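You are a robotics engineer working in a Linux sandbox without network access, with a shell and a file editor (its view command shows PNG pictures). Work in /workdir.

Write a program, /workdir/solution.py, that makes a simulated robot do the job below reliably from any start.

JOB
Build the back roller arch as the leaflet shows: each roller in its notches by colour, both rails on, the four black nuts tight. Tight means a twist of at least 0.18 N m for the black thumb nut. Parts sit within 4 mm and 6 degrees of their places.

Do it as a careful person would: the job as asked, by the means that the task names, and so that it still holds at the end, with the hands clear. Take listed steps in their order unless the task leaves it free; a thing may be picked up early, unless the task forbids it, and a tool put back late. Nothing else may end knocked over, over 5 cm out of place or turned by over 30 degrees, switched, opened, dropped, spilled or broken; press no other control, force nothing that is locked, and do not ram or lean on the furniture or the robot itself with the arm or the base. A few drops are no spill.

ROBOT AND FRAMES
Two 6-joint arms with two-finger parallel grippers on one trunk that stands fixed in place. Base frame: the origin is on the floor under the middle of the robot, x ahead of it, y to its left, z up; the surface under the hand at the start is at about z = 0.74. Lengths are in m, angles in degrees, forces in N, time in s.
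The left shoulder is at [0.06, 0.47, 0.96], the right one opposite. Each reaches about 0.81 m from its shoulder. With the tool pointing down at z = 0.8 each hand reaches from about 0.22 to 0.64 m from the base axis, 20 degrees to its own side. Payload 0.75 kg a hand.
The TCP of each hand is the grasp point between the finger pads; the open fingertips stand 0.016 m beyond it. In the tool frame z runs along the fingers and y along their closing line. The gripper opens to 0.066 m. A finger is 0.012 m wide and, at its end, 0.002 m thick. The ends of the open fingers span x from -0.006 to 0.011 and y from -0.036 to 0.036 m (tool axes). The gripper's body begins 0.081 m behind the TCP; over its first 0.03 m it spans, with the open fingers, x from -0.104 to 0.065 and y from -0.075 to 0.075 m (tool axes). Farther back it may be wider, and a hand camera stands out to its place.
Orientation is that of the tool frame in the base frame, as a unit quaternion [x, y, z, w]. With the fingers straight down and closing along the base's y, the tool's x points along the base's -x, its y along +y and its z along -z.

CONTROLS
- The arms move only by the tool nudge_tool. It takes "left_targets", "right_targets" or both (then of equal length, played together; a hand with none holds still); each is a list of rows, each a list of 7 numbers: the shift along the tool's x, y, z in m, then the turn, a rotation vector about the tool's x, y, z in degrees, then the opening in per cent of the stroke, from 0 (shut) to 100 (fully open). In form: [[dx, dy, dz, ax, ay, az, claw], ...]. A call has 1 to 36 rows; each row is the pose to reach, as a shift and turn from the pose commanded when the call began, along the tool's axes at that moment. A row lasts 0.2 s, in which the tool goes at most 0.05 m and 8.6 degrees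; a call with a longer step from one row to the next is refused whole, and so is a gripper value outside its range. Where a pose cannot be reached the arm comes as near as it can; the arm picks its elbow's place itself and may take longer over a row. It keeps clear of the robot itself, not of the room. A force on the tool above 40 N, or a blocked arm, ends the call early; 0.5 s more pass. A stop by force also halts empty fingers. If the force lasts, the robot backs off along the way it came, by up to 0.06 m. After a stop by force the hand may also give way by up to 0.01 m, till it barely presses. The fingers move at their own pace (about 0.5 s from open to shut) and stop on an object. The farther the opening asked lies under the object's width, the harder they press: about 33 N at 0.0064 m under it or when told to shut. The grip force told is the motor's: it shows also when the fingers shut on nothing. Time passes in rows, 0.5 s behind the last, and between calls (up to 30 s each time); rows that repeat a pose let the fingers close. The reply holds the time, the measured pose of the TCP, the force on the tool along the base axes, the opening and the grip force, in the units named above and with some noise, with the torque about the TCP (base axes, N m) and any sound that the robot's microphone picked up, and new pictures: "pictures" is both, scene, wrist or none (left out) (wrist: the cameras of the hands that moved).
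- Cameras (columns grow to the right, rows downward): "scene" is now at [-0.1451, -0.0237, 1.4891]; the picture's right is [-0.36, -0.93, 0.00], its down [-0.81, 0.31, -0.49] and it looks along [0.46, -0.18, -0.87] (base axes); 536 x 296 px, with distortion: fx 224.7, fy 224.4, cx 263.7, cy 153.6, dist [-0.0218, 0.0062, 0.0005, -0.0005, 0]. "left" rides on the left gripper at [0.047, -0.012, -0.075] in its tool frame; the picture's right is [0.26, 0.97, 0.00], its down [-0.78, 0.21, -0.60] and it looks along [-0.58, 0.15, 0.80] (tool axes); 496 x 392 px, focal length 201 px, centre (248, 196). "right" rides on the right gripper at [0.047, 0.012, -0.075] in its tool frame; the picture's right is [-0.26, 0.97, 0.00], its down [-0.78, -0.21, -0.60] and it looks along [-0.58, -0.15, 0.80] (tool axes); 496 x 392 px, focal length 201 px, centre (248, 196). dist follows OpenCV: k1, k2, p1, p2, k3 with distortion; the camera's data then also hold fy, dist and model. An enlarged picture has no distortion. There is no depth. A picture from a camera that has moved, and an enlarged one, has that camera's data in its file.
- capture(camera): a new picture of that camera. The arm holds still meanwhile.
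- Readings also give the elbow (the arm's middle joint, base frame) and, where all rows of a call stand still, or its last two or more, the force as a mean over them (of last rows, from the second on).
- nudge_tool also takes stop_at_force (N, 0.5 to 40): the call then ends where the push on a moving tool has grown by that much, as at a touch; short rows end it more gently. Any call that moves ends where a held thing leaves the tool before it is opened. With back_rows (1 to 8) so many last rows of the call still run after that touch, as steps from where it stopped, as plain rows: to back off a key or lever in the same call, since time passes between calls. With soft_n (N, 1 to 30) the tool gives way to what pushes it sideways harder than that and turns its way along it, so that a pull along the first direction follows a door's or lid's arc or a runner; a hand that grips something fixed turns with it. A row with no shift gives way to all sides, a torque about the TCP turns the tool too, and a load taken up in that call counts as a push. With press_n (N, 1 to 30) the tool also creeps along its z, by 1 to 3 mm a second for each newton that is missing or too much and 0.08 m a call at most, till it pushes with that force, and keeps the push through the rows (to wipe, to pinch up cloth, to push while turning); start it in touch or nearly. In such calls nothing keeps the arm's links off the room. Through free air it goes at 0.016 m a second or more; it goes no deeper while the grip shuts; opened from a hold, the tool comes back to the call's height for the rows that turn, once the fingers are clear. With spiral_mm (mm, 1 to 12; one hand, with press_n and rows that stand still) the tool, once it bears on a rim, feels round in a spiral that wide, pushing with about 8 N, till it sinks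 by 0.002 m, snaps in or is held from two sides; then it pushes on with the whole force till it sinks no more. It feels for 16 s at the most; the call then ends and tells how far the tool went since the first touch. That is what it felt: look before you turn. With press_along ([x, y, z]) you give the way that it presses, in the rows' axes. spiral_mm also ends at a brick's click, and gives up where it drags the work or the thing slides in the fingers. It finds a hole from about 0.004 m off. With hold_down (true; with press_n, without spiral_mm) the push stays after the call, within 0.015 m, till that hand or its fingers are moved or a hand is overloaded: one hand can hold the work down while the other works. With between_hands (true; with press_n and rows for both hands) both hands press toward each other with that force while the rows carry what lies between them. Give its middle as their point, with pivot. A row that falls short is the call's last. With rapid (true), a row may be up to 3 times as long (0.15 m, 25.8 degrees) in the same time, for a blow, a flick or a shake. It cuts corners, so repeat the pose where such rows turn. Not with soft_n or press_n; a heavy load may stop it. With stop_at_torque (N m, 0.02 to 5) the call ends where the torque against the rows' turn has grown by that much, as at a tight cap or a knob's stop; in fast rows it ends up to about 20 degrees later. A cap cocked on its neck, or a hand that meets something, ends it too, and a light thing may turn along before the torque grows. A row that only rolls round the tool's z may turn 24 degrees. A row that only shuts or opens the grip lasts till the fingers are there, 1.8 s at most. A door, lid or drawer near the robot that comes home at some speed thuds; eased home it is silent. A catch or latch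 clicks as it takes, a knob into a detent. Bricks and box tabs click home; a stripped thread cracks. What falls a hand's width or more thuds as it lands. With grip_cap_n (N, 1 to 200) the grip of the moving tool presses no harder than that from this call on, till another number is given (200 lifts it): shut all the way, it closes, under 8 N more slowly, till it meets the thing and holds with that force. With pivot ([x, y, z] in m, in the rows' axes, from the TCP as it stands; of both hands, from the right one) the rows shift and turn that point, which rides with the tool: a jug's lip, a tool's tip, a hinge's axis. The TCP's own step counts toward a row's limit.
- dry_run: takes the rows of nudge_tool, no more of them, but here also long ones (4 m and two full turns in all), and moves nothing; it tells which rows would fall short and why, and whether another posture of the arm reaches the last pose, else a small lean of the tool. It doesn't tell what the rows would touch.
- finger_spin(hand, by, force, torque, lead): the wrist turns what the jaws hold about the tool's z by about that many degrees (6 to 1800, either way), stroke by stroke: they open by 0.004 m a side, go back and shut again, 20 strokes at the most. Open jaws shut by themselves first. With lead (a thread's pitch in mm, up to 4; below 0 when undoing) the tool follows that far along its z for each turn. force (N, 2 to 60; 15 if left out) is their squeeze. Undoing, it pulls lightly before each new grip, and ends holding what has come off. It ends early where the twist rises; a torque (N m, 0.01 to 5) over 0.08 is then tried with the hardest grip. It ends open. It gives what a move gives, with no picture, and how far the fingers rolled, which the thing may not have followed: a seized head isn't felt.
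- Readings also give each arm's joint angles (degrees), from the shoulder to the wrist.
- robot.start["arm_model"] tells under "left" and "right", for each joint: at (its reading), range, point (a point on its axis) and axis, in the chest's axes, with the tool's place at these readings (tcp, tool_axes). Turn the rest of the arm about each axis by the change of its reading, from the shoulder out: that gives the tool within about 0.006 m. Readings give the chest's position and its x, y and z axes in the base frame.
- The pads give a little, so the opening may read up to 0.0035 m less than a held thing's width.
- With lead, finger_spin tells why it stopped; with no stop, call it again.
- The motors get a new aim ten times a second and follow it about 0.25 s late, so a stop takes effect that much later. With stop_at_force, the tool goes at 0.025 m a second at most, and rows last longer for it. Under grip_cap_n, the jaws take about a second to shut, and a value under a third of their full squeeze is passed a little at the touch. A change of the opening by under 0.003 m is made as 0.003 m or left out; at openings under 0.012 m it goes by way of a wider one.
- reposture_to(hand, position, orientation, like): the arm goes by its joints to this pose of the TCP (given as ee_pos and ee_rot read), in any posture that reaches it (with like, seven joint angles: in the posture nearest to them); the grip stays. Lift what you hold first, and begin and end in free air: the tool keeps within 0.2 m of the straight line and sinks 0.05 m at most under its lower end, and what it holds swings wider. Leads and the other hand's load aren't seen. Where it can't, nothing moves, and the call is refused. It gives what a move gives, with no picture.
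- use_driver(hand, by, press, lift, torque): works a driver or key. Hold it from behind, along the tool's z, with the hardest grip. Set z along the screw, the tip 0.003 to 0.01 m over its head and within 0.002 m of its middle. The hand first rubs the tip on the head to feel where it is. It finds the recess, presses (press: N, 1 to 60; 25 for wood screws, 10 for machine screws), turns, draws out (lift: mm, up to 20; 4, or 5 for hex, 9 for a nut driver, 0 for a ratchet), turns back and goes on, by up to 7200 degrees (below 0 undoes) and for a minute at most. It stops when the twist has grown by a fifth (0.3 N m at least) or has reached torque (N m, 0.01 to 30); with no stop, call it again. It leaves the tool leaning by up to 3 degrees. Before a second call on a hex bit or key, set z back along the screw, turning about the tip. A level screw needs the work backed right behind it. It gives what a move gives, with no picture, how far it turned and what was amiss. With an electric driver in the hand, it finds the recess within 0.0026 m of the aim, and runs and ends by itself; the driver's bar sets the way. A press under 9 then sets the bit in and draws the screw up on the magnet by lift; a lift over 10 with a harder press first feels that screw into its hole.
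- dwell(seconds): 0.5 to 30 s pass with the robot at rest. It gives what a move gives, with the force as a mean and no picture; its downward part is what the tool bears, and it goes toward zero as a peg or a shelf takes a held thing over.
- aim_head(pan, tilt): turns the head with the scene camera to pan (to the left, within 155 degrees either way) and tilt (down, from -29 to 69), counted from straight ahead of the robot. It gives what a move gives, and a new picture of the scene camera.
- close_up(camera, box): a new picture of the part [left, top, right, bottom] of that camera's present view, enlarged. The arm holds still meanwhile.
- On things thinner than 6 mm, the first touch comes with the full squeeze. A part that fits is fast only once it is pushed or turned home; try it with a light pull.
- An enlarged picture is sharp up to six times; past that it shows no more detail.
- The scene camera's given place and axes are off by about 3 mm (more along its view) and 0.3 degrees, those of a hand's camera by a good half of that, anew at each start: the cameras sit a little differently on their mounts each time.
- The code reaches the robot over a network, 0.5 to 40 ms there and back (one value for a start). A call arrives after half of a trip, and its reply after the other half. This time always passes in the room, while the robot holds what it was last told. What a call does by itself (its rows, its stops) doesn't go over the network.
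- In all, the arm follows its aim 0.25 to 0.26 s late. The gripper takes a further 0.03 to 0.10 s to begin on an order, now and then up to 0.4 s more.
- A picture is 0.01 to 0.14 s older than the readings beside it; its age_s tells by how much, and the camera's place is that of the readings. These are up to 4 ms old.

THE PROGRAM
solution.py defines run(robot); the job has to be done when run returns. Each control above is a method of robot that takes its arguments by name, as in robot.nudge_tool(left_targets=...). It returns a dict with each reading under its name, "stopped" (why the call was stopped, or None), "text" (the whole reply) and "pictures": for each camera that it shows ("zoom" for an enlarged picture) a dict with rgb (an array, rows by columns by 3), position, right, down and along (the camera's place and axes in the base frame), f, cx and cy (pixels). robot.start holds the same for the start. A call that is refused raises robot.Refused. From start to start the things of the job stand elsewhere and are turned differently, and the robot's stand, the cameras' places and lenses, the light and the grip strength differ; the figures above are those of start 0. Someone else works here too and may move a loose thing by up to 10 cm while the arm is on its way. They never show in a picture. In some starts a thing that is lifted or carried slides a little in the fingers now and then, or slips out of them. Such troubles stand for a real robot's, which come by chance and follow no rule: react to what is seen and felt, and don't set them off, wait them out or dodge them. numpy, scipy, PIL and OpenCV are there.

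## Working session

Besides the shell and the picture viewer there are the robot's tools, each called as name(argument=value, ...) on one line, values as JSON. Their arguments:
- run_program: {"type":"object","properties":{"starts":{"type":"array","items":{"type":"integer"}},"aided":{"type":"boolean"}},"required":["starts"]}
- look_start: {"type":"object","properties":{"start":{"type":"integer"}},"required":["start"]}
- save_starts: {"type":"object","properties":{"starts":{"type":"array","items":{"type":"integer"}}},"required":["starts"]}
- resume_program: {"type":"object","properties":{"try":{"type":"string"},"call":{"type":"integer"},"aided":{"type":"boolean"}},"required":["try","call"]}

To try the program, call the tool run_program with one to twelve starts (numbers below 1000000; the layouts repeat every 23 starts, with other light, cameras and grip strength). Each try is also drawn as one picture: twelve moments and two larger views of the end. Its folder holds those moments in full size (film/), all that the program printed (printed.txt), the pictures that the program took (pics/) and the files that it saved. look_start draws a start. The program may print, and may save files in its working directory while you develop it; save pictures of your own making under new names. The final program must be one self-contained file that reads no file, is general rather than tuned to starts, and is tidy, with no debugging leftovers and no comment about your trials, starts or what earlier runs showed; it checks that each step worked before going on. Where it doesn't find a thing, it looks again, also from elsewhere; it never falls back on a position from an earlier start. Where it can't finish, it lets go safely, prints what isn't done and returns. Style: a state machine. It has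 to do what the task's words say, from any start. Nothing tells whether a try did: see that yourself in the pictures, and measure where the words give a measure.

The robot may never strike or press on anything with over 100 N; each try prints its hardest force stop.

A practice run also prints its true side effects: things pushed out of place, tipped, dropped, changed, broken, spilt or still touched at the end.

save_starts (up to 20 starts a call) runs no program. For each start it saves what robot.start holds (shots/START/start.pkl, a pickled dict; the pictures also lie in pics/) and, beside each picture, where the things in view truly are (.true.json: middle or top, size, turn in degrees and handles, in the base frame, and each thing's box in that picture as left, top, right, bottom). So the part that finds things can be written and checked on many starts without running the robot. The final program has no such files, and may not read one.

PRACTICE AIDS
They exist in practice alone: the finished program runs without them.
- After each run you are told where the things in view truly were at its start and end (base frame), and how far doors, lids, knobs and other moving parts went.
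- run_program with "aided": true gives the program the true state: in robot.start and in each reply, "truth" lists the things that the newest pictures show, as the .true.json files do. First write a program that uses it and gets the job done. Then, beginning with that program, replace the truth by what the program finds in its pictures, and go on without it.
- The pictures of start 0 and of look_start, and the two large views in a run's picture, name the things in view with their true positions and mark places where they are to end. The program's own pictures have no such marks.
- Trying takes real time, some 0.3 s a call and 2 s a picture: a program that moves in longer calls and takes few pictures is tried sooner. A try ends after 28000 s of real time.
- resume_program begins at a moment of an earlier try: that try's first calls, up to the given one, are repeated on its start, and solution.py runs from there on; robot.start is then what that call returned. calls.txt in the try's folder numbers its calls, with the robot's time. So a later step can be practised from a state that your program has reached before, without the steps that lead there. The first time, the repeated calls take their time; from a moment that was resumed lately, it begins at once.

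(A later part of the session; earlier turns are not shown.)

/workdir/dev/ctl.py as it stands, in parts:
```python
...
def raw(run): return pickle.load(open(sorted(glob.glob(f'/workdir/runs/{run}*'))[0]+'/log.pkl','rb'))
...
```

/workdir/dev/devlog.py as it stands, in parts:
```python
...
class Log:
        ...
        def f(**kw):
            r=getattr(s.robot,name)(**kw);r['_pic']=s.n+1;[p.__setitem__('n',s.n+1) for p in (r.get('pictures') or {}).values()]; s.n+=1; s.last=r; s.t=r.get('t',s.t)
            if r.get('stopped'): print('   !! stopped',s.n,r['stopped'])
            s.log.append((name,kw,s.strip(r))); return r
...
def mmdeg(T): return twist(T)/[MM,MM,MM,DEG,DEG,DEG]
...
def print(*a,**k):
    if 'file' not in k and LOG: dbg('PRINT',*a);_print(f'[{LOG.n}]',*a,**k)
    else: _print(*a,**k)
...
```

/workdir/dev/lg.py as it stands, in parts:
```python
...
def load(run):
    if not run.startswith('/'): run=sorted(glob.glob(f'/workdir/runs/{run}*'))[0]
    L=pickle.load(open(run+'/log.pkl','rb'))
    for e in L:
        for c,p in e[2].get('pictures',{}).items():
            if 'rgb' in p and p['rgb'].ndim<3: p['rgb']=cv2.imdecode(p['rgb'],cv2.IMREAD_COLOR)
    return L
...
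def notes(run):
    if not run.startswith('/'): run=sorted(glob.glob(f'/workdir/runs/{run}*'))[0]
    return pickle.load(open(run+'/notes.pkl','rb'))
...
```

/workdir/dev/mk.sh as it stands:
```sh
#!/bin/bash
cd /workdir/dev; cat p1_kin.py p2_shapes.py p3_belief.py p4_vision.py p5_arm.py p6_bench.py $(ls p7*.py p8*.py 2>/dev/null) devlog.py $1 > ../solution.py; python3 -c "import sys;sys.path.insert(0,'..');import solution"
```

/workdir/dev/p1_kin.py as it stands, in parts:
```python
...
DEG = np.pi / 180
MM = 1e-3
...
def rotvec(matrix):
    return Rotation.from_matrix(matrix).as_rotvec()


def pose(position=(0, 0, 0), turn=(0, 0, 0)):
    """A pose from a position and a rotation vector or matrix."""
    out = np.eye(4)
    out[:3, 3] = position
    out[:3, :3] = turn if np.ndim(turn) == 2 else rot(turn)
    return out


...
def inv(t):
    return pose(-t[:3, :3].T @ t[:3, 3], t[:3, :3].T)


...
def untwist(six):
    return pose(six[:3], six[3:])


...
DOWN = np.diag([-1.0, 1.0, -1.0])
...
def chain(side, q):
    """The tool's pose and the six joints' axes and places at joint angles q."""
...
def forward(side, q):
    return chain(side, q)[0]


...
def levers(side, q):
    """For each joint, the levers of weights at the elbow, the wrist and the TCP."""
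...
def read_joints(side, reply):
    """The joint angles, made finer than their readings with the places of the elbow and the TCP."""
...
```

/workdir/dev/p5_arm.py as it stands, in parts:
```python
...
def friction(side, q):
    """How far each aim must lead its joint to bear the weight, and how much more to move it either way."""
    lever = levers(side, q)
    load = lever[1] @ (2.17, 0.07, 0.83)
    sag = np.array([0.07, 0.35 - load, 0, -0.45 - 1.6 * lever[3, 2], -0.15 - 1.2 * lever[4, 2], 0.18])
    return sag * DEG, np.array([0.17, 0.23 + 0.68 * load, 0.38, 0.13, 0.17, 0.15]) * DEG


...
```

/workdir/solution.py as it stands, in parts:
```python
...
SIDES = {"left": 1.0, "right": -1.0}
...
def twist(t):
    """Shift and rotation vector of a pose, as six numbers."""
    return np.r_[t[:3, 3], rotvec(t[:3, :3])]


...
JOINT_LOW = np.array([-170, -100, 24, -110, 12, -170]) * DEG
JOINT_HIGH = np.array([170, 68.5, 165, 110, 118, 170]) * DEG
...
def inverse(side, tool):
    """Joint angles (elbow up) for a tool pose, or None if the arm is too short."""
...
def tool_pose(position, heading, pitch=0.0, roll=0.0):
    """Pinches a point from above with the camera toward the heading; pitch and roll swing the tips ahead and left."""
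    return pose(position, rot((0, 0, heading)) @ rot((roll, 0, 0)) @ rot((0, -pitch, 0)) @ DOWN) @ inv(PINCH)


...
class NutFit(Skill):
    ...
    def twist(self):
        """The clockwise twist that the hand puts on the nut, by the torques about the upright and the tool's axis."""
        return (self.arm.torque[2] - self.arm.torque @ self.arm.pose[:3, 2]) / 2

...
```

```bash
cd /workdir/dev; cat > q.py <<'E'
from ctl import *
data=pickle.load(open('ctl.pkl','rb'))
obs=[]
for x in data:
    if np.abs(x['aims'][-3]-x['aims'][-2]).max()>1e-4 or x['claw']<1: continue
    sag,band=S.friction(x['side'],x['q']);d=x['aims'][-2]-x['aims'][-1];way=np.sign(d)*(np.abs(d)>0.6*band)
    moved=((x['q']-x['q0'])*way>0.3*DEG)
    T,ax,pl=S.chain(x['side'],x['q'])
    if moved.sum()<2 or (T[2,3]<0.815 and x['seg']>0 and False): continue
    J=np.vstack([np.cross(ax,T[:3,3]-pl).T,ax.T]);Ji=np.linalg.inv(J)
    obs.append(dict(x,way=way,moved=moved,J=J,Ji=Ji,T=T,lev=S.levers(x['side'],x['q']),r=(x['aims'][-2]-x['q'])/DEG))
keys=sorted({(o['run'],o['side'],o['seg']) for o in obs});cnt={k:sum((o['run'],o['side'],o['seg'])==k for o in obs) for k in keys}
keys=[k for k in keys if cnt[k]>=12];obs=[o for o in obs if (o['run'],o['side'],o['seg']) in keys]
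print(len(obs),len(keys))
def feats(o):
    l=o['lev'];F=[];nm=[]
    def add(name,j,v): f=np.zeros(6);f[j]=v;F.append(f);nm.append(name)
    for k in range(3): add(f's2_{k}',1,l[1,k])
    for k in (1,2): add(f's3_{k}',2,l[2,k])
    add('s4',3,l[3,2]);add('s5',4,l[4,2])
    for j in range(6): add(f'c{j+1}',j,1);add(f'b{j+1}',j,o['way'][j])
    add('b2L',1,o['way'][1]*abs(l[1]@(2.17,.07,.83)));add('b3L',2,o['way'][2]*abs(l[2,2]));add('b5L',4,o['way'][4]*abs(l[4,2]));add('b4L',3,o['way'][3]*abs(l[3,2]))
    return np.array(F).T,nm
nm=feats(obs[0])[1];nf=len(nm);P0=np.array([.4,0,.9])
def design(o):
    A=np.zeros((6,nf+6*len(keys)));A[:,:nf]=feats(o)[0];k=keys.index((o['run'],o['side'],o['seg']))
    G=np.eye(6);p=o['T'][:3,3]-P0;G[:3,3:]=np.cross(np.eye(3),p).T
    A[:,nf+6*k:nf+6*k+6]=-o['Ji']@G@np.diag([MM]*3+[DEG]*3)/DEG
    return A
As=[design(o) for o in obs];w=np.ones(len(obs))
for sp,sr,sj in [(.45,.22,.08),(.2,.1,.08),(.45,.05,.08),(.1,.22,.08),(.05,.03,.15)]:
  Ws=[]
  for o in obs:
    m=o['moved'];C=o['Ji']@np.diag([sp*MM]*3+[sr*DEG]*3)**2@o['Ji'].T/DEG**2+np.eye(6)*sj**2;Ws.append(np.linalg.cholesky(np.linalg.inv(C[np.ix_(m,m)])).T)
  for it in range(6):
    A=np.vstack([k*W@a[o['moved']] for k,W,a,o in zip(w,Ws,As,obs)]);b=np.concatenate([k*W@o['r'][o['moved']] for k,W,o in zip(w,Ws,obs)])
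    c=np.linalg.solve(A.T@A+np.diag([1e-3]*nf+[1/100,1/100,1/100,1,1,1]*len(keys)),A.T@b)
    chi=np.array([np.mean((W@(o['r']-a@c)[o['moved']])**2) for W,a,o in zip(Ws,As,obs)]);w=1/np.sqrt(1+(chi/2.5)**2)
  ll=np.mean([np.log(np.diag(W)).mean() for W in Ws])-0.5*np.log(np.median(chi))
  print(sp,sr,sj,'chi median',np.median(chi).round(2),'ll',ll.round(3))
  if sp==.45 and sr==.22: keep=c.copy()
c=keep
print({n:float(v.round(2)) for n,v in zip(nm,c)})
for k,key in enumerate(keys):
    if key[2]==0:
        L0=raw(key[0])[0][2];T=S.forward(key[1],S.read_joints(key[1],L0));E=c[nf+6*k:nf+6*k+6]
        cmd=S.pose(P0)@S.untwist(E*([MM]*3+[DEG]*3))@S.pose(-P0)@T
        print(key,cnt[key],'shift',(cmd[:3,3]-T[:3,3])*1000,'rot',E[3:],'to nominal',S.rotvec(S.DOWN@T[:3,:3].T)/DEG)
pickle.dump((obs,As,c,nm,keys),open('ctl2.pkl','wb'))
E
python3 q.py
```

```text
969 25
0.45 0.22 0.08 chi median 0.38 ll 1.987
0.2 0.1 0.08 chi median 0.95 ll 2.025
0.45 0.05 0.08 chi median 1.07 ll 2.01
0.1 0.22 0.08 chi median 0.54 ll 1.94
0.05 0.03 0.15 chi median 0.85 ll 1.939
{'s2_0': -1.11, 's2_1': -1.07, 's2_2': -0.75, 's3_1': -0.8, 's3_2': -0.59, 's4': -2.42, 's5': -0.94, 'c1': 0.1, 'b1': 0.14, 'c2': 0.08, 'b2': 0.21, 'c3': -0.09, 'b3': 0.25, 'c4': -0.06, 'b4': 0.1, 'c5': 0.04, 'b5': 0.23, 'c6': 0.06, 'b6': 0.16, 'b2L': 0.67, 'b3L': 0.34, 'b5L': 0.5, 'b4L': 0.02}
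('015_start26', 'right', 0) 58 shift [-0.38  0.95  7.17] rot [ 0.86 -0.47  0.1 ] to nominal [ 0.59 -0.42 -0.33]
('016_start1', 'left', 0) 51 shift [ 0.52 -0.3   9.59] rot [-0.99 -0.73 -0.05] to nominal [-0.84 -0.7   0.37]
('016_start1', 'right', 0) 60 shift [0.98 0.87 7.12] rot [ 0.46 -0.9   0.06] to nominal [ 0.47 -0.81 -0.23]
('016_start3', 'left', 0) 75 shift [ 0.24 -0.41  6.74] rot [-0.82 -0.47  0.03] to nominal [-0.77 -0.43  0.21]
('016_start3', 'right', 0) 37 shift [0.52 0.62 6.77] rot [ 0.82 -0.62 -0.04] to nominal [ 0.74 -0.55 -0.32]
('016_start6', 'right', 0) 35 shift [0.54 0.97 7.15] rot [ 0.61 -0.76  0.07] to nominal [ 0.39 -0.72 -0.28]
('016_start9', 'right', 0) 35 shift [0.36 0.93 5.05] rot [ 0.45 -0.66 -0.03] to nominal [ 0.52 -0.6  -0.15]
('017_start1', 'left', 0) 62 shift [-0.19 -0.9   9.42] rot [-1.   -0.71 -0.19] to nominal [-0.84 -0.7   0.37]
('017_start1', 'right', 0) 27 shift [1.19 0.9  6.88] rot [ 0.44 -0.9   0.02] to nominal [ 0.47 -0.81 -0.23]
('017_start3', 'left', 0) 67 shift [-0.32 -0.53  6.68] rot [-0.82 -0.47 -0.01] to nominal [-0.77 -0.43  0.21]
('017_start3', 'right', 0) 68 shift [-0.2   1.39  6.44] rot [ 0.81 -0.6   0.1 ] to nominal [ 0.74 -0.55 -0.32]
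('017_start6', 'left', 0) 23 shift [-0.1  -1.68  5.9 ] rot [-0.73 -0.64 -0.06] to nominal [-0.63 -0.55  0.2 ]
('017_start9', 'right', 0) 52 shift [0.72 0.57 4.51] rot [ 0.33 -0.62  0.08] to nominal [ 0.52 -0.6  -0.15]
```

```bash
cd /workdir/dev; cp ../solution.py old/solution_017.py; mkdir -p old/v017; cp p*.py devlog.py old/v017/; cat > e_ctl.py <<'E'

def main(robot):
    rng=np.random.default_rng(1)
    aims={};q={};rec=[]
    def resync(side,T):
        r=robot.reposture_to(hand=side,position=T[:3,3].tolist(),orientation=Rotation.from_matrix(T[:3,:3]).as_quat().tolist())
        aims[side]=T;q[side]=read_joints(side,r);rec.append(('sync',side,T,q[side]));return r
    def play(paths,tag,**kw):
        n=max(len(p) for p in paths.values());rows={}
        for s,p in paths.items():
            p=p+[p[-1]]*(n-len(p));back=inv(aims[s]);T=[forward(s,x) for x in p];aims[s]=T[-1]
            rows[s+'_targets']=[[*(twist(back@t)/[1,1,1,DEG,DEG,DEG]).tolist(),100] for t in T]
        r=robot.nudge_tool(pictures='none',**rows,**kw)
        for s in paths:
            q1=read_joints(s,r);rec.append((tag,s,np.array(paths[s]),q[s],q1,r['stopped']));q[s]=q1
        return r
    home={s:tool_pose((0.3,0.35*SIDES[s],0.98),0) for s in SIDES}
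    for s in SIDES:
        r=resync(s,home[s]);print(r['t'],r['text'][-300:] if s=='left' else '',mmdeg(inv(home[s])@forward(s,q[s])))
    for k in range(45):
        paths={}
        for s in SIDES:
            while True:
                p=np.array([rng.uniform(.36,.62),rng.uniform(.17,.36)*SIDES[s],rng.uniform(.86,.9)])
                b=np.arctan2(p[1]-.47*SIDES[s],p[0]-.06)
                g=inverse(s,tool_pose(p,b+rng.uniform(-1,1)*.8,rng.uniform(0,30)*DEG,rng.uniform(-15,15)*DEG))
                if g is None or g[2]<38*DEG or (g<JOINT_LOW+.1).any() or (g>JOINT_HIGH-.05).any(): continue
                a=inverse(s,aims[s]);w=rng.choice((-1,1),6);pre=g-w*np.array([1.2,3,2,1.5,1.5,1.5])*DEG
                n=int(max(np.abs(pre-a).sum()/(9*DEG),np.abs(pre-a)[:3].max()/(3.5*DEG)))+1
                if n<27: break
            paths[s]=[a+(pre-a)*(i+1)/n for i in range(n)]+[pre,pre]+[pre+(g-pre)*x for x in (.4,.7,.9,1,1,1)]
        n=max(map(len,paths.values()));paths={s:[p[0]]*(n-len(p))+p for s,p in paths.items()}
        play(paths,'move')
        if k%3==0:
            for _ in range(2): play({s:[p[-1]]*3 for s,p in paths.items()},'hold')
        if k%9==4:
            for _ in range(4): play({s:[p[-7]]*3+p[-6:] for s,p in paths.items()},'again')
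        if k==30:
            for s in SIDES:
                a=inverse(s,aims[s]);r=play({s:[a+[0,0,0,0,0,.1*i*np.sign(-a[5])] for i in range(1,8)]},'stop',stop_at_torque=0.02)
                t=r['t'];T=forward(s,q[s]);r=resync(s,T);print('resync took',r['t']-t,mmdeg(inv(T)@forward(s,q[s])))
    pickle.dump(rec,open('rec.pkl','wb'))
E
./mk.sh e_ctl.py
```

```text
(no output)
```

run_program(starts=[1,6,9])

```text
start 1: the program ran to its end; ended at 348 s after 101 calls; force stops 0; side effects: none; picture: runs/018_start1/film.png
truly, at the start (base frame, m): roller frame middle [0.574, -0.106, 0.771], turned -89.0 degrees; beige roller middle [0.364, -0.069, 0.768], turned -90.0 degrees; teal roller middle [0.365, -0.237, 0.768], turned -90.0 degrees; black roller middle [0.363, 0.043, 0.768], turned -90.0 degrees; black roller middle [0.364, -0.181, 0.768], turned -90.0 degrees; teal roller middle [0.363, -0.013, 0.768], turned -90.0 degrees; beige roller middle [0.364, -0.125, 0.768], turned -90.0 degrees; curved keeper rail middle [0.513, 0.114, 0.765], turned 3.0 degrees; curved keeper rail middle [0.494, -0.358, 0.765], turned -13.0 degrees; black thumb nut middle [0.484, 0.171, 0.747], turned 135.0 degrees; black thumb nut middle [0.628, 0.167, 0.747], turned 179.0 degrees; black thumb nut middle [0.433, -0.444, 0.747], turned 111.0 degrees; black thumb nut middle [0.63, -0.45, 0.747], turned 137.0 degrees; ribbed roller rest middle [0.364, -0.097, 0.745], turned -90.0 degrees; green plug middle [0.405, -0.518, 0.747], turned -90.0 degrees; orange plug middle [0.44, -0.518, 0.747], turned -90.0 degrees
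truly, at the end (base frame, m): roller frame middle [0.574, -0.106, 0.771], turned -89.0 degrees; beige roller middle [0.364, -0.069, 0.768], turned -90.0 degrees; teal roller middle [0.365, -0.237, 0.768], turned -90.0 degrees; black roller middle [0.363, 0.043, 0.768], turned -90.0 degrees; black roller middle [0.364, -0.181, 0.768], turned -90.0 degrees; teal roller middle [0.363, -0.013, 0.768], turned -90.0 degrees; beige roller middle [0.364, -0.125, 0.768], turned -90.0 degrees; curved keeper rail middle [0.513, 0.114, 0.765], turned 3.0 degrees; curved keeper rail middle [0.494, -0.358, 0.765], turned -13.0 degrees; black thumb nut middle [0.484, 0.171, 0.747], turned 135.0 degrees; black thumb nut middle [0.628, 0.167, 0.747], turned 179.0 degrees; black thumb nut middle [0.433, -0.444, 0.747], turned 111.0 degrees; black thumb nut middle [0.63, -0.45, 0.747], turned 137.0 degrees; ribbed roller rest middle [0.364, -0.097, 0.745], turned -90.0 degrees; green plug middle [0.405, -0.518, 0.747], turned -90.0 degrees; orange plug middle [0.44, -0.518, 0.747], turned -90.0 degrees
[1] 2.1 [0.02, 0.04, 0.02]
right_finger_gap: 0.0661
right_finger_force: 0.1
right_joint angles: [30.5, 13.2, 0.0, 85.1, 0.0, 82.7, 30.2]
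right_elbow: [0.169, -0.4059, 1.2379]
chest position: [0.0002, -0.0001, 0.9599]
chest axes: [[1.0, 0.0, 0.0], [0.0, 1.0, 0.0], [0.0, 0.0, 1.0]]
head pan, tilt: [3.1, 52.4] [ 0.1  -0.91  4.52 -0.48  1.34  0.25]
[2] 3.6  [0.5  0.86 3.93 0.65 1.2  0.21]
[69] resync took 0.799999999999983 [ 0.56  1.08  2.27 -0.17  0.23 -0.28]
[71] resync took 0.799999999999983 [ 0.61 -0.82  1.72  0.07  0.27  0.18]

start 6: the program ran to its end; ended at 345 s after 101 calls; force stops 0; side effects: none; picture: runs/018_start6/film.png
truly, at the start (base frame, m): roller frame middle [0.568, -0.009, 0.771], turned -93.0 degrees; beige roller middle [0.39, 0.016, 0.768], turned -88.0 degrees; teal roller middle [0.394, -0.152, 0.768], turned -88.0 degrees; black roller middle [0.386, 0.128, 0.768], turned -88.0 degrees; black roller middle [0.393, -0.096, 0.768], turned -88.0 degrees; teal roller middle [0.388, 0.072, 0.768], turned -88.0 degrees; beige roller middle [0.391, -0.04, 0.768], turned -88.0 degrees; curved keeper rail middle [0.505, 0.2, 0.765], turned 0.0 degrees; curved keeper rail middle [0.522, -0.265, 0.765], turned -6.0 degrees; black thumb nut middle [0.399, 0.241, 0.747], turned 17.0 degrees; black thumb nut middle [0.589, 0.246, 0.747], turned -9.0 degrees; black thumb nut middle [0.381, -0.343, 0.747], turned 27.0 degrees; black thumb nut middle [0.497, -0.34, 0.747], turned 64.0 degrees; ribbed roller rest middle [0.39, -0.012, 0.745], turned -88.0 degrees; yellow plug middle [0.37, -0.418, 0.747], turned -90.0 degrees; green plug middle [0.405, -0.418, 0.747], turned -90.0 degrees
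truly, at the end (base frame, m): roller frame middle [0.568, -0.009, 0.771], turned -93.0 degrees; beige roller middle [0.39, 0.016, 0.768], turned -88.0 degrees; teal roller middle [0.394, -0.152, 0.768], turned -88.0 degrees; black roller middle [0.386, 0.128, 0.768], turned -88.0 degrees; black roller middle [0.393, -0.096, 0.768], turned -88.0 degrees; teal roller middle [0.388, 0.072, 0.768], turned -88.0 degrees; beige roller middle [0.391, -0.04, 0.768], turned -88.0 degrees; curved keeper rail middle [0.505, 0.2, 0.765], turned 0.0 degrees; curved keeper rail middle [0.522, -0.265, 0.765], turned -6.0 degrees; black thumb nut middle [0.399, 0.241, 0.747], turned 17.0 degrees; black thumb nut middle [0.589, 0.246, 0.747], turned -9.0 degrees; black thumb nut middle [0.381, -0.343, 0.747], turned 27.0 degrees; black thumb nut middle [0.497, -0.34, 0.747], turned 64.0 degrees; green plug middle [0.405, -0.418, 0.747], turned -90.0 degrees; orange plug middle [0.44, -0.418, 0.747], turned -90.0 degrees; yellow plug middle [0.37, -0.418, 0.747], turned -90.0 degrees
[1] 1.6 .04, -0.07, 0.03]
right_finger_gap: 0.0661
right_finger_force: 0.1
right_joint angles: [41.6, 11.1, 0.0, 84.4, 0.2, 85.4, 41.2]
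right_elbow: [0.147, -0.393, 1.2432]
chest position: [0.0001, -0.0001, 0.9599]
chest axes: [[1.0, 0.0, 0.0], [0.0, 1.0, 0.0], [0.0, 0.0, 1.0]]
head pan, tilt: [-11.4, 53.0] [ 0.62 -0.73  4.6  -0.45  1.05  0.16]
[2] 3.0  [ 0.2   0.88  4.32  0.33  1.41 -0.11]
[69] resync took 0.6999999999999886 [ 1.31  1.84  2.39 -0.32  0.36 -0.17]
[71] resync took 0.799999999999983 [ 0.65 -0.63  2.03  0.13  0.21 -0.  ]

start 9: the program ran to its end; ended at 349 s after 101 calls; force stops 0; side effects: none; picture: runs/018_start9/film.png
truly, at the start (base frame, m): roller frame middle [0.617, -0.132, 0.771], turned -90.0 degrees; beige roller middle [0.434, -0.074, 0.768], turned -87.0 degrees; teal roller middle [0.443, -0.242, 0.768], turned -87.0 degrees; black roller middle [0.428, 0.037, 0.768], turned -87.0 degrees; black roller middle [0.44, -0.186, 0.768], turned -87.0 degrees; teal roller middle [0.431, -0.018, 0.768], turned -87.0 degrees; beige roller middle [0.437, -0.13, 0.768], turned -87.0 degrees; curved keeper rail middle [0.561, 0.112, 0.765], turned 1.0 degrees; curved keeper rail middle [0.549, -0.341, 0.765], turned 1.0 degrees; black thumb nut middle [0.488, 0.16, 0.747], turned -107.0 degrees; black thumb nut middle [0.562, 0.164, 0.747], turned 110.0 degrees; black thumb nut middle [0.481, -0.395, 0.747], turned 151.0 degrees; black thumb nut middle [0.651, -0.398, 0.747], turned 140.0 degrees; ribbed roller rest middle [0.436, -0.102, 0.745], turned -87.0 degrees; blue plug middle [0.385, -0.518, 0.747], turned -90.0 degrees; yellow plug middle [0.42, -0.518, 0.747], turned -90.0 degrees
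truly, at the end (base frame, m): roller frame middle [0.617, -0.132, 0.771], turned -90.0 degrees; beige roller middle [0.434, -0.074, 0.768], turned -87.0 degrees; teal roller middle [0.443, -0.242, 0.768], turned -87.0 degrees; black roller middle [0.428, 0.037, 0.768], turned -87.0 degrees; black roller middle [0.44, -0.186, 0.768], turned -87.0 degrees; teal roller middle [0.431, -0.018, 0.768], turned -87.0 degrees; beige roller middle [0.437, -0.13, 0.768], turned -87.0 degrees; curved keeper rail middle [0.561, 0.112, 0.765], turned 1.0 degrees; curved keeper rail middle [0.549, -0.341, 0.765], turned 1.0 degrees; black thumb nut middle [0.488, 0.16, 0.747], turned -107.0 degrees; black thumb nut middle [0.562, 0.164, 0.747], turned 110.0 degrees; black thumb nut middle [0.481, -0.395, 0.747], turned 151.0 degrees; black thumb nut middle [0.651, -0.398, 0.747], turned 140.0 degrees; ribbed roller rest middle [0.436, -0.102, 0.745], turned -87.0 degrees; yellow plug middle [0.42, -0.518, 0.747], turned -90.0 degrees; blue plug middle [0.385, -0.518, 0.747], turned -90.0 degrees
[1] 1.8 : [0.04, -0.08, 0.01]
right_finger_gap: 0.0659
right_finger_force: 0.1
right_joint angles: [38.4, -2.3, 0.0, 91.5, 0.0, 91.7, 38.2]
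right_elbow: [0.0969, -0.441, 1.2618]
chest position: [-0.0, -0.0001, 0.96]
chest axes: [[1.0, 0.0, 0.0], [0.0, 1.0, 0.0], [0.0, 0.0, 1.0]]
head pan, tilt: [-6.2, 48.0] [ 0.42 -0.89  3.72 -0.35  1.13  0.15]
[2] 3.1  [ 0.69  0.36  4.34  0.41  1.2  -0.12]
[69] resync took 0.799999999999983 [ 0.6   1.25  2.65 -0.29  0.23 -0.2 ]
[71] resync took 0.799999999999983 [ 0.69 -0.64  2.03  0.02  0.21  0.14]
```

```bash
cd /workdir/dev; ./mk.sh; cat > q.py <<'E'
from ctl import *
obs=[]
for st in (1,6,9):
    rec=pickle.load(open(f'/workdir/runs/018_start{st}/rec.pkl','rb'));seg={'left':-1,'right':-1};hold=[];again={}
    for e in rec:
        if e[0]=='sync': seg[e[1]]+=1;continue
        tag,side,path,q0,q,stp=e
        if tag=='stop' and st==1: print('stop',stp)
        if tag=='hold': hold.append((q-q0)/DEG);continue
        if tag=='stop': continue
        if tag=='again': again.setdefault((side,path[-1].tobytes()),[]).append(np.r_[q/DEG,S.twist(S.forward(side,q))[:3]*1000])
        T,ax,pl=S.chain(side,q);J=np.vstack([np.cross(ax,T[:3,3]-pl).T,ax.T])
        obs.append(dict(run=st,side=side,seg=seg[side],way=np.sign(path[-1]-path[-7]),J=J,Ji=np.linalg.inv(J),T=T,lev=S.levers(side,q),r=(path[-1]-q)/DEG,q=q))
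    print(st,'hold: rms change',np.sqrt(np.mean(np.square(hold),0)),'again sd',np.sqrt(np.mean([np.var(v,0,ddof=1) for v in again.values()],0)))
pickle.dump(obs,open('ctl3.pkl','wb'))
for st in (1,6,9):
  for side in S.SIDES:
    O=[o for o in obs if o['run']==st and o['side']==side];R=np.array([o['r'] for o in O]);W=np.array([o['way'] for o in O]);Lv=np.array([o['lev'] for o in O]);res=[];txt=''
    for j in range(6):
        load={1:Lv[:,1]@(1.3,.9,.8),2:Lv[:,2]@(0,.9,.8),3:Lv[:,3,2],4:Lv[:,4,2]}.get(j)
        A=np.c_[np.ones(len(O)),W[:,j]] if load is None else np.c_[np.ones(len(O)),W[:,j],load,W[:,j]*np.abs(load)]
        c=np.linalg.lstsq(A,R[:,j],rcond=None)[0];res.append(R[:,j]-A@c);txt+=str(c)
    res=np.array(res).T;cart=np.array([o['J']@r*DEG for o,r in zip(O,res)])/([MM]*3+[DEG]*3)
    print(st,side[0],txt,'\n     sd',res.std(0),'cart',cart.std(0))
E
python3 q.py
```

```text
stop None
stop None
1 hold: rms change [0.01 0.03 0.05 0.02 0.03 0.02] again sd [0.07 0.09 0.14 0.19 0.16 0.24 0.37 0.34 0.55]
6 hold: rms change [0.01 0.04 0.04 0.02 0.03 0.02] again sd [0.09 0.09 0.15 0.15 0.13 0.19 0.58 0.59 0.53]
9 hold: rms change [0.01 0.03 0.05 0.02 0.03 0.02] again sd [0.12 0.12 0.19 0.17 0.16 0.26 0.67 0.7  0.56]
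1 l [-0.02  0.16][-0.16  0.28 -0.92  0.49][ 0.28  0.54 -1.37 -0.33][ 0.02  0.19 -3.56 -0.15][-0.14  0.07  0.38  1.2 ][0.06 0.09] 
     sd [0.08 0.1  0.17 0.22 0.18 0.27] cart [0.49 0.53 0.77 0.15 0.14 0.17]
1 r [-0.01  0.11][-0.12  0.28 -0.94  0.47][ 0.36  0.59 -1.67 -0.38][ 0.06  0.07 -3.09  0.26][-0.05  0.13  0.16  0.14][-0.04  0.16] 
     sd [0.07 0.11 0.16 0.18 0.18 0.19] cart [0.54 0.45 0.8  0.14 0.16 0.13]
6 l [0.   0.11][-0.04  0.14 -1.04  0.64][ 0.18  0.38 -1.11 -0.23][-0.01  0.13 -3.24  0.68][-0.13  0.12 -0.43  0.62][0.08 0.04] 
     sd [0.09 0.11 0.16 0.21 0.17 0.26] cart [0.64 0.48 0.62 0.14 0.14 0.15]
6 r [-0.    0.13][-0.15  0.29 -0.95  0.48][-0.09  0.09 -0.67  0.51][ 0.02  0.2  -3.58 -1.99][-0.03  0.2  -1.1  -0.93][0.01 0.14] 
     sd [0.08 0.12 0.21 0.14 0.2  0.19] cart [0.72 0.65 0.8  0.12 0.17 0.14]
9 l [-0.02  0.15][ 0.14  0.18 -1.24  0.59][-0.74 -0.17  0.83  1.14][-0.02  0.07 -2.41  3.05][-0.08 -0.   -0.8   1.95][0.06 0.1 ] 
     sd [0.12 0.13 0.2  0.21 0.2  0.32] cart [0.72 0.85 0.89 0.15 0.15 0.15]
9 r [0.01 0.14][ 0.03  0.28 -1.09  0.51][ 0.44  1.73 -1.78 -2.79][ 0.01  0.16 -3.79 -0.65][-0.03  0.18 -1.09 -0.36][0.04 0.13] 
     sd [0.11 0.16 0.25 0.2  0.23 0.23] cart [0.79 0.77 0.87 0.16 0.16 0.12]
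```

```bash
cd /workdir/runs; grep -v "Skill.sight" 017_start9/dbg.txt | cut -c1-190 | awk -F'[][ ]' '$2>=100 && $2<=200' | head -32; grep -v "Skill.sight" 017_start1/dbg.txt | cut -c1-190 | awk -F'[][ ]' '$2>=117 && $2<=150'; echo; grep -h "follow_held" 01[567]*/dbg.txt | wc -l; python3 - <<'E'
import pickle,glob,numpy as np
np.set_printoptions(suppress=True,precision=1,linewidth=200)
for run in sorted(glob.glob('01[567]*')):
    N=pickle.load(open(run+'/notes.pkl','rb'))
    H=[n for n in N if n[0]=='track' and n[5]=='held' and 'roller' in n[2]]
    print(run,len(H),[(n[1],n[4].round(0).astype(int).tolist()) for n in H if np.abs(n[4][:3]).max()>2.5 or np.abs(n[4][[3,5]]).max()>4])
E
```

```text
[102 t180] SEATED right teal roller [0.79 0.78] [ 0.3  1.2  1.2  0.1  0.  -0.1]
[102 t180] RollerFit.plan left teal roller left 20.00 -30.00 0.00
[114 t208] Skill.pick teal roller left 43.00 [427.32 -18.08 768.97]
[116 t211] Skill.follow_held [0.81 0.5 ] in hand [1.14 0.   0.66] d [0. 0. 0. 0. 0. 0.] miss [ 23.2 139.3  46.3  22.7 139.3  44.9]
[118 t216] Skill.follow_held [0.66 0.48] in hand [1.14 0.   0.66] d [0. 0. 0. 0. 0. 0.] miss [  1.  -11.7  72.2   4.2 -11.6  74. ]
[121 t222] PRINT    !! stopped 121 stopped in row 4 (left hand): the held thing left the tool; the commanded pose is now the measured one
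[121 t222] PRINT Trouble: stopped in row 4 (left hand): the held thing left the tool; the commanded pose is now the measured one
[128 t234] Bench.look_from_head missing ['teal roller']
[130 t243] Bench.look_from_above (0.45, np.float64(0.1428767221147595)) missing ['teal roller']
[132 t248] Bench.look_from_above (0.6, np.float64(0.1428767221147595)) missing ['teal roller']
[135 t261] Bench.look_from_above (0.5, np.float64(-0.05712327788524052)) missing ['teal roller']
[137 t267] Bench.look_from_above (0.45, np.float64(-0.3571232778852405)) missing ['teal roller']
[139 t272] Bench.look_from_above (0.6, np.float64(-0.3571232778852405)) missing ['teal roller']
[141 t276] Bench.look_from_above (0.5, np.float64(-0.15712327788524053)) missing ['teal roller']
[141 t276] PRINT Trouble: no way to reach the left teal roller
[146 t284] Bench.look_from_head missing ['teal roller']
[148 t292] Bench.look_from_above (0.45, np.float64(0.14237059654141423)) missing ['teal roller']
[150 t298] Bench.look_from_above (0.6, np.float64(0.14237059654141423)) missing ['teal roller']
[153 t311] Bench.look_from_above (0.5, np.float64(-0.05762940345858576)) missing ['teal roller']
[155 t317] Bench.look_from_above (0.45, np.float64(-0.35762940345858574)) missing ['teal roller']
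[157 t322] Bench.look_from_above (0.6, np.float64(-0.35762940345858574)) missing ['teal roller']
[159 t326] Bench.look_from_above (0.5, np.float64(-0.15762940345858578)) missing ['teal roller']
[159 t326] PRINT Trouble: no way to reach the left teal roller
[164 t333] Bench.look_from_head missing ['teal roller']
[166 t342] Bench.look_from_above (0.45, np.float64(0.142363212850087)) missing []
[166 t342] RollerFit.plan left teal roller left 30.00 -25.00 0.00
[168 t348] PRINT Trouble: the teal roller is not where it was
[173 t357] Bench.look_from_head missing ['teal roller']
[175 t365] Bench.look_from_above (0.45, np.float64(0.1420748811586911)) missing []
[175 t365] RollerFit.plan left teal roller left 35.00 -25.00 20.00
[177 t372] PRINT Trouble: the teal roller is not where it was
[183 t382] Bench.look_from_head missing ['teal roller']
[117 t218] SEATED left teal roller [0.8  0.75] [ 0.3  0.3  1.   0.2 -0.  -0.3]
[117 t218] RollerFit.plan right beige roller right 10.00 15.00 0.00
[126 t242] Skill.pick beige roller right 42.80 [ 357.72 -123.83  770.08]
[127 t244] PRINT    !! stopped 127 stopped in row 9 (right hand): the held thing left the tool; the commanded pose is now the measured one
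[127 t244] PRINT Trouble: stopped in row 9 (right hand): the held thing left the tool; the commanded pose is now the measured one
[133 t253] Bench.look_from_head missing []
[133 t253] RollerFit.plan right beige roller right 10.00 15.00 0.00
[145 t277] Skill.pick beige roller right 42.80 [ 294.63 -129.04  765.77]
[147 t280] Skill.follow_held [0.77 0.76] in hand [-0.23  0.05  3.01] d [-0.1 -0.4 -0.  -0.1 -0.1 -0.3] miss [ 78.7 205.6  48.  104.5 210.1  66.1]
[149 t286] Skill.follow_held [0.75 0.82] in hand [0.25 0.26 4.31] d [ 0.2  0.5 -2.1  1.6 -0.4  0. ] miss [ 1.9  2.9 54.1  2.5  2.9 49.9]

457
015_start26 0 []
016_start1 24 []
016_start3 32 []
016_start6 0 []
016_start9 20 []
017_start1 24 []
017_start3 24 []
017_start6 31 [(193, [0, 1, 4, -6, 0, 1]), (223, [1, -3, -3, -1, 0, 0])]
017_start9 32 [(263, [0, -3, -4, 5, 1, 1])]
```

```bash
cd /workdir/dev; cat > q.py <<'E'
from ctl import *
obs=pickle.load(open('ctl3.pkl','rb'))
old,As0,c0,nm0,keys=pickle.load(open('ctl2.pkl','rb'))
nf0=len(nm0)
for o,A in zip(old,As0):
    if o['seg']==0:
        obs.append(dict(o,r=o['r']-A[:,nf0:]@c0[nf0:],old=1))
def feats(o):
    l=o['lev'];F=[];nm=[]
    def add(name,j,v): f=np.zeros(6);f[j]=v;F.append(f);nm.append(name)
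    for k in range(3): add(f's2_{k}',1,l[1,k])
    for k in (1,2): add(f's3_{k}',2,l[2,k])
    add('s4',3,l[3,2]);add('s5',4,l[4,2])
    # camera side weight
    T,ax,pl=S.chain(o['side'],o['q']);lx=np.cross(T[:3,0],(0,0,-1.))@ax.T
    for j in (3,4,5): add(f'x{j+1}',j,lx[j])
    for j in range(6): add(f'b{j+1}',j,o['way'][j])
    add('b2L',1,o['way'][1]*abs(l[1]@(1.2,.9,.8)));add('b3L',2,o['way'][2]*abs(l[2]@(0,.9,.8)));add('b5L',4,o['way'][4]*abs(l[4,2]))
    return np.array(F).T,nm
nm=feats(obs[0])[1]
for use in ('new','all'):
  O=[o for o in obs if use=='all' or 'old' not in o];w=np.ones(len(O));As=[feats(o)[0] for o in O];Ws=[]
  for o in O:
    m=o.setdefault('moved',np.ones(6,bool));C=o['Ji']@np.diag([.5*MM]*3+[.14*DEG]*3)**2@o['Ji'].T/DEG**2+np.eye(6)*.04**2;Ws.append(np.linalg.cholesky(np.linalg.inv(C[np.ix_(m,m)])).T)
  for it in range(5):
    A=np.vstack([k*W@a[o['moved']] for k,W,a,o in zip(w,Ws,As,O)]);b=np.concatenate([k*W@o['r'][o['moved']] for k,W,o in zip(w,Ws,O)])
    c=np.linalg.lstsq(A,b,rcond=None)[0];chi=np.array([np.mean((W@(o['r']-a@c)[o['moved']])**2) for W,a,o in zip(Ws,As,O)]);w=1/np.sqrt(1+(chi/3)**2)
  sd=np.sqrt(np.diag(np.linalg.inv(A.T@A)))
  print(use,np.median(chi),{n:f'{v:.2f}±{s:.2f}' for n,v,s in zip(nm,c,sd)})
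  for st in (1,6,9):
    for side in S.SIDES:
        sel=[(o,a) for o,a in zip(O,As) if o['run']==st and o['side']==side];R=np.array([o['r']-a@c for o,a in sel]);Wy=np.array([o['way'] for o,a in sel]);cart=np.array([o['J']@r*DEG for (o,a),r in zip(sel,R)])/([MM]*3+[DEG]*3)
        if use=='all': print(st,side[0],'bias',R.mean(0),'band',(R*Wy).mean(0),'cart rms',np.sqrt((cart**2).mean(0))[:3])
# held loads
data=pickle.load(open('ctl.pkl','rb'))
for name,lo,hi in (('roller',.040,.045),('rail',.014,.0154)):
    ms=[]
    for x in data:
        if x['seg'] or x['claw']>1 or not lo<x['gap']<hi or (x['run'],x['side'],0) not in keys or np.abs(x['aims'][-3]-x['aims'][-2]).max()>1e-4: continue
        T,ax,pl=S.chain(x['side'],x['q'])
        if T[2,3]<0.82: continue
        sag,band=S.friction(x['side'],x['q']);d=x['aims'][-2]-x['aims'][-1];way=np.sign(d)*(np.abs(d)>0.6*band);moved=((x['q']-x['q0'])*way>0.3*DEG)
        J=np.vstack([np.cross(ax,T[:3,3]-pl).T,ax.T]);G=np.eye(6);G[:3,3:]=np.cross(np.eye(3),T[:3,3]-[.4,0,.9]).T;k=keys.index((x['run'],x['side'],0))
        o=dict(x,way=way,lev=S.levers(x['side'],x['q']));r=(x['aims'][-2]-x['q'])/DEG+np.linalg.inv(J)@G@(c0[nf0+6*k:nf0+6*k+6]*([MM]*3+[DEG]*3))/DEG-feats(o)[0]@c
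        if moved[1] and moved[2]: ms.append((r[1],r[2],r[4],*o['lev'][[1,2,4],2],way[1],(J@r*DEG)[2]*1000))
    ms=np.array(ms);print(name,len(ms),np.median(ms,0),'up',np.median(ms[ms[:,6]<0],0),'down',np.median(ms[ms[:,6]>0],0))
E
python3 q.py
```

```text
new 0.8435296714665526 {'s2_0': '-0.49±0.18', 's2_1': '-1.92±0.25', 's2_2': '-0.30±0.20', 's3_1': '-0.68±0.34', 's3_2': '-0.70±0.29', 's4': '-2.54±0.29', 's5': '-1.01±0.36', 'x4': '0.05±0.02', 'x5': '0.08±0.02', 'x6': '0.23±0.06', 'b1': '0.14±0.00', 'b2': '0.24±0.02', 'b3': '0.54±0.07', 'b4': '0.12±0.01', 'b5': '0.14±0.01', 'b6': '0.10±0.01', 'b2L': '0.51±0.02', 'b3L': '-0.33±0.14', 'b5L': '-0.01±0.29'}
all 0.9504935448585752 {'s2_0': '-0.76±0.08', 's2_1': '-1.58±0.16', 's2_2': '-0.38±0.14', 's3_1': '-1.40±0.22', 's3_2': '-0.30±0.19', 's4': '-2.22±0.22', 's5': '-0.99±0.23', 'x4': '0.02±0.02', 'x5': '-0.01±0.01', 'x6': '0.11±0.05', 'b1': '0.15±0.00', 'b2': '0.10±0.01', 'b3': '0.35±0.04', 'b4': '0.11±0.01', 'b5': '0.20±0.01', 'b6': '0.14±0.01', 'b2L': '0.66±0.01', 'b3L': '0.07±0.07', 'b5L': '-0.15±0.18'}
1 l bias [-0.02 -0.07  0.08 -0.   -0.1   0.06] band [ 0.01  0.02 -0.03  0.08 -0.08 -0.05] cart rms [0.47 0.51 0.78]
1 r bias [-0.02 -0.06  0.02  0.06 -0.03 -0.04] band [-0.04  0.01  0.01 -0.02 -0.05  0.03] cart rms [0.6  0.59 0.9 ]
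6 l bias [ 0.01 -0.07  0.13 -0.02 -0.11  0.08] band [-0.04  0.03 -0.14  0.04 -0.05 -0.11] cart rms [0.7  0.57 0.77]
6 r bias [-0.01 -0.1   0.08  0.04 -0.04  0.01] band [-0.02  0.03 -0.09  0.03 -0.02 -0.01] cart rms [0.76 0.65 0.94]
9 l bias [-0.01 -0.08  0.12 -0.04 -0.1   0.05] band [ 0.    0.02 -0.03  0.03 -0.1  -0.04] cart rms [0.85 0.74 0.87]
9 r bias [ 0.01 -0.06  0.03  0.02 -0.04  0.04] band [-0.01  0.05  0.01  0.04 -0.03 -0.03] cart rms [0.76 0.81 1.03]
roller 48 [-0.09 -0.18  0.11  0.54  0.3   0.02 -1.    1.53] up [-0.1  -0.2   0.17  0.5   0.29  0.02 -1.    1.62] down [-0.05 -0.12 -0.1   0.61  0.34  0.06  1.    0.95]
rail 1 [-0.12  0.05 -0.13  0.62  0.33  0.02  1.    1.19] up [nan nan nan nan nan nan nan nan] down [-0.12  0.05 -0.13  0.62  0.33  0.02  1.    1.19]
numpy/_core/fromnumeric.py:3860: RuntimeWarning: Mean of empty slice.
  return _methods._mean(a, axis=axis, dtype=dtype,
numpy/_core/_methods.py:136: RuntimeWarning: invalid value encountered in divide
  ret = um.true_divide(
```

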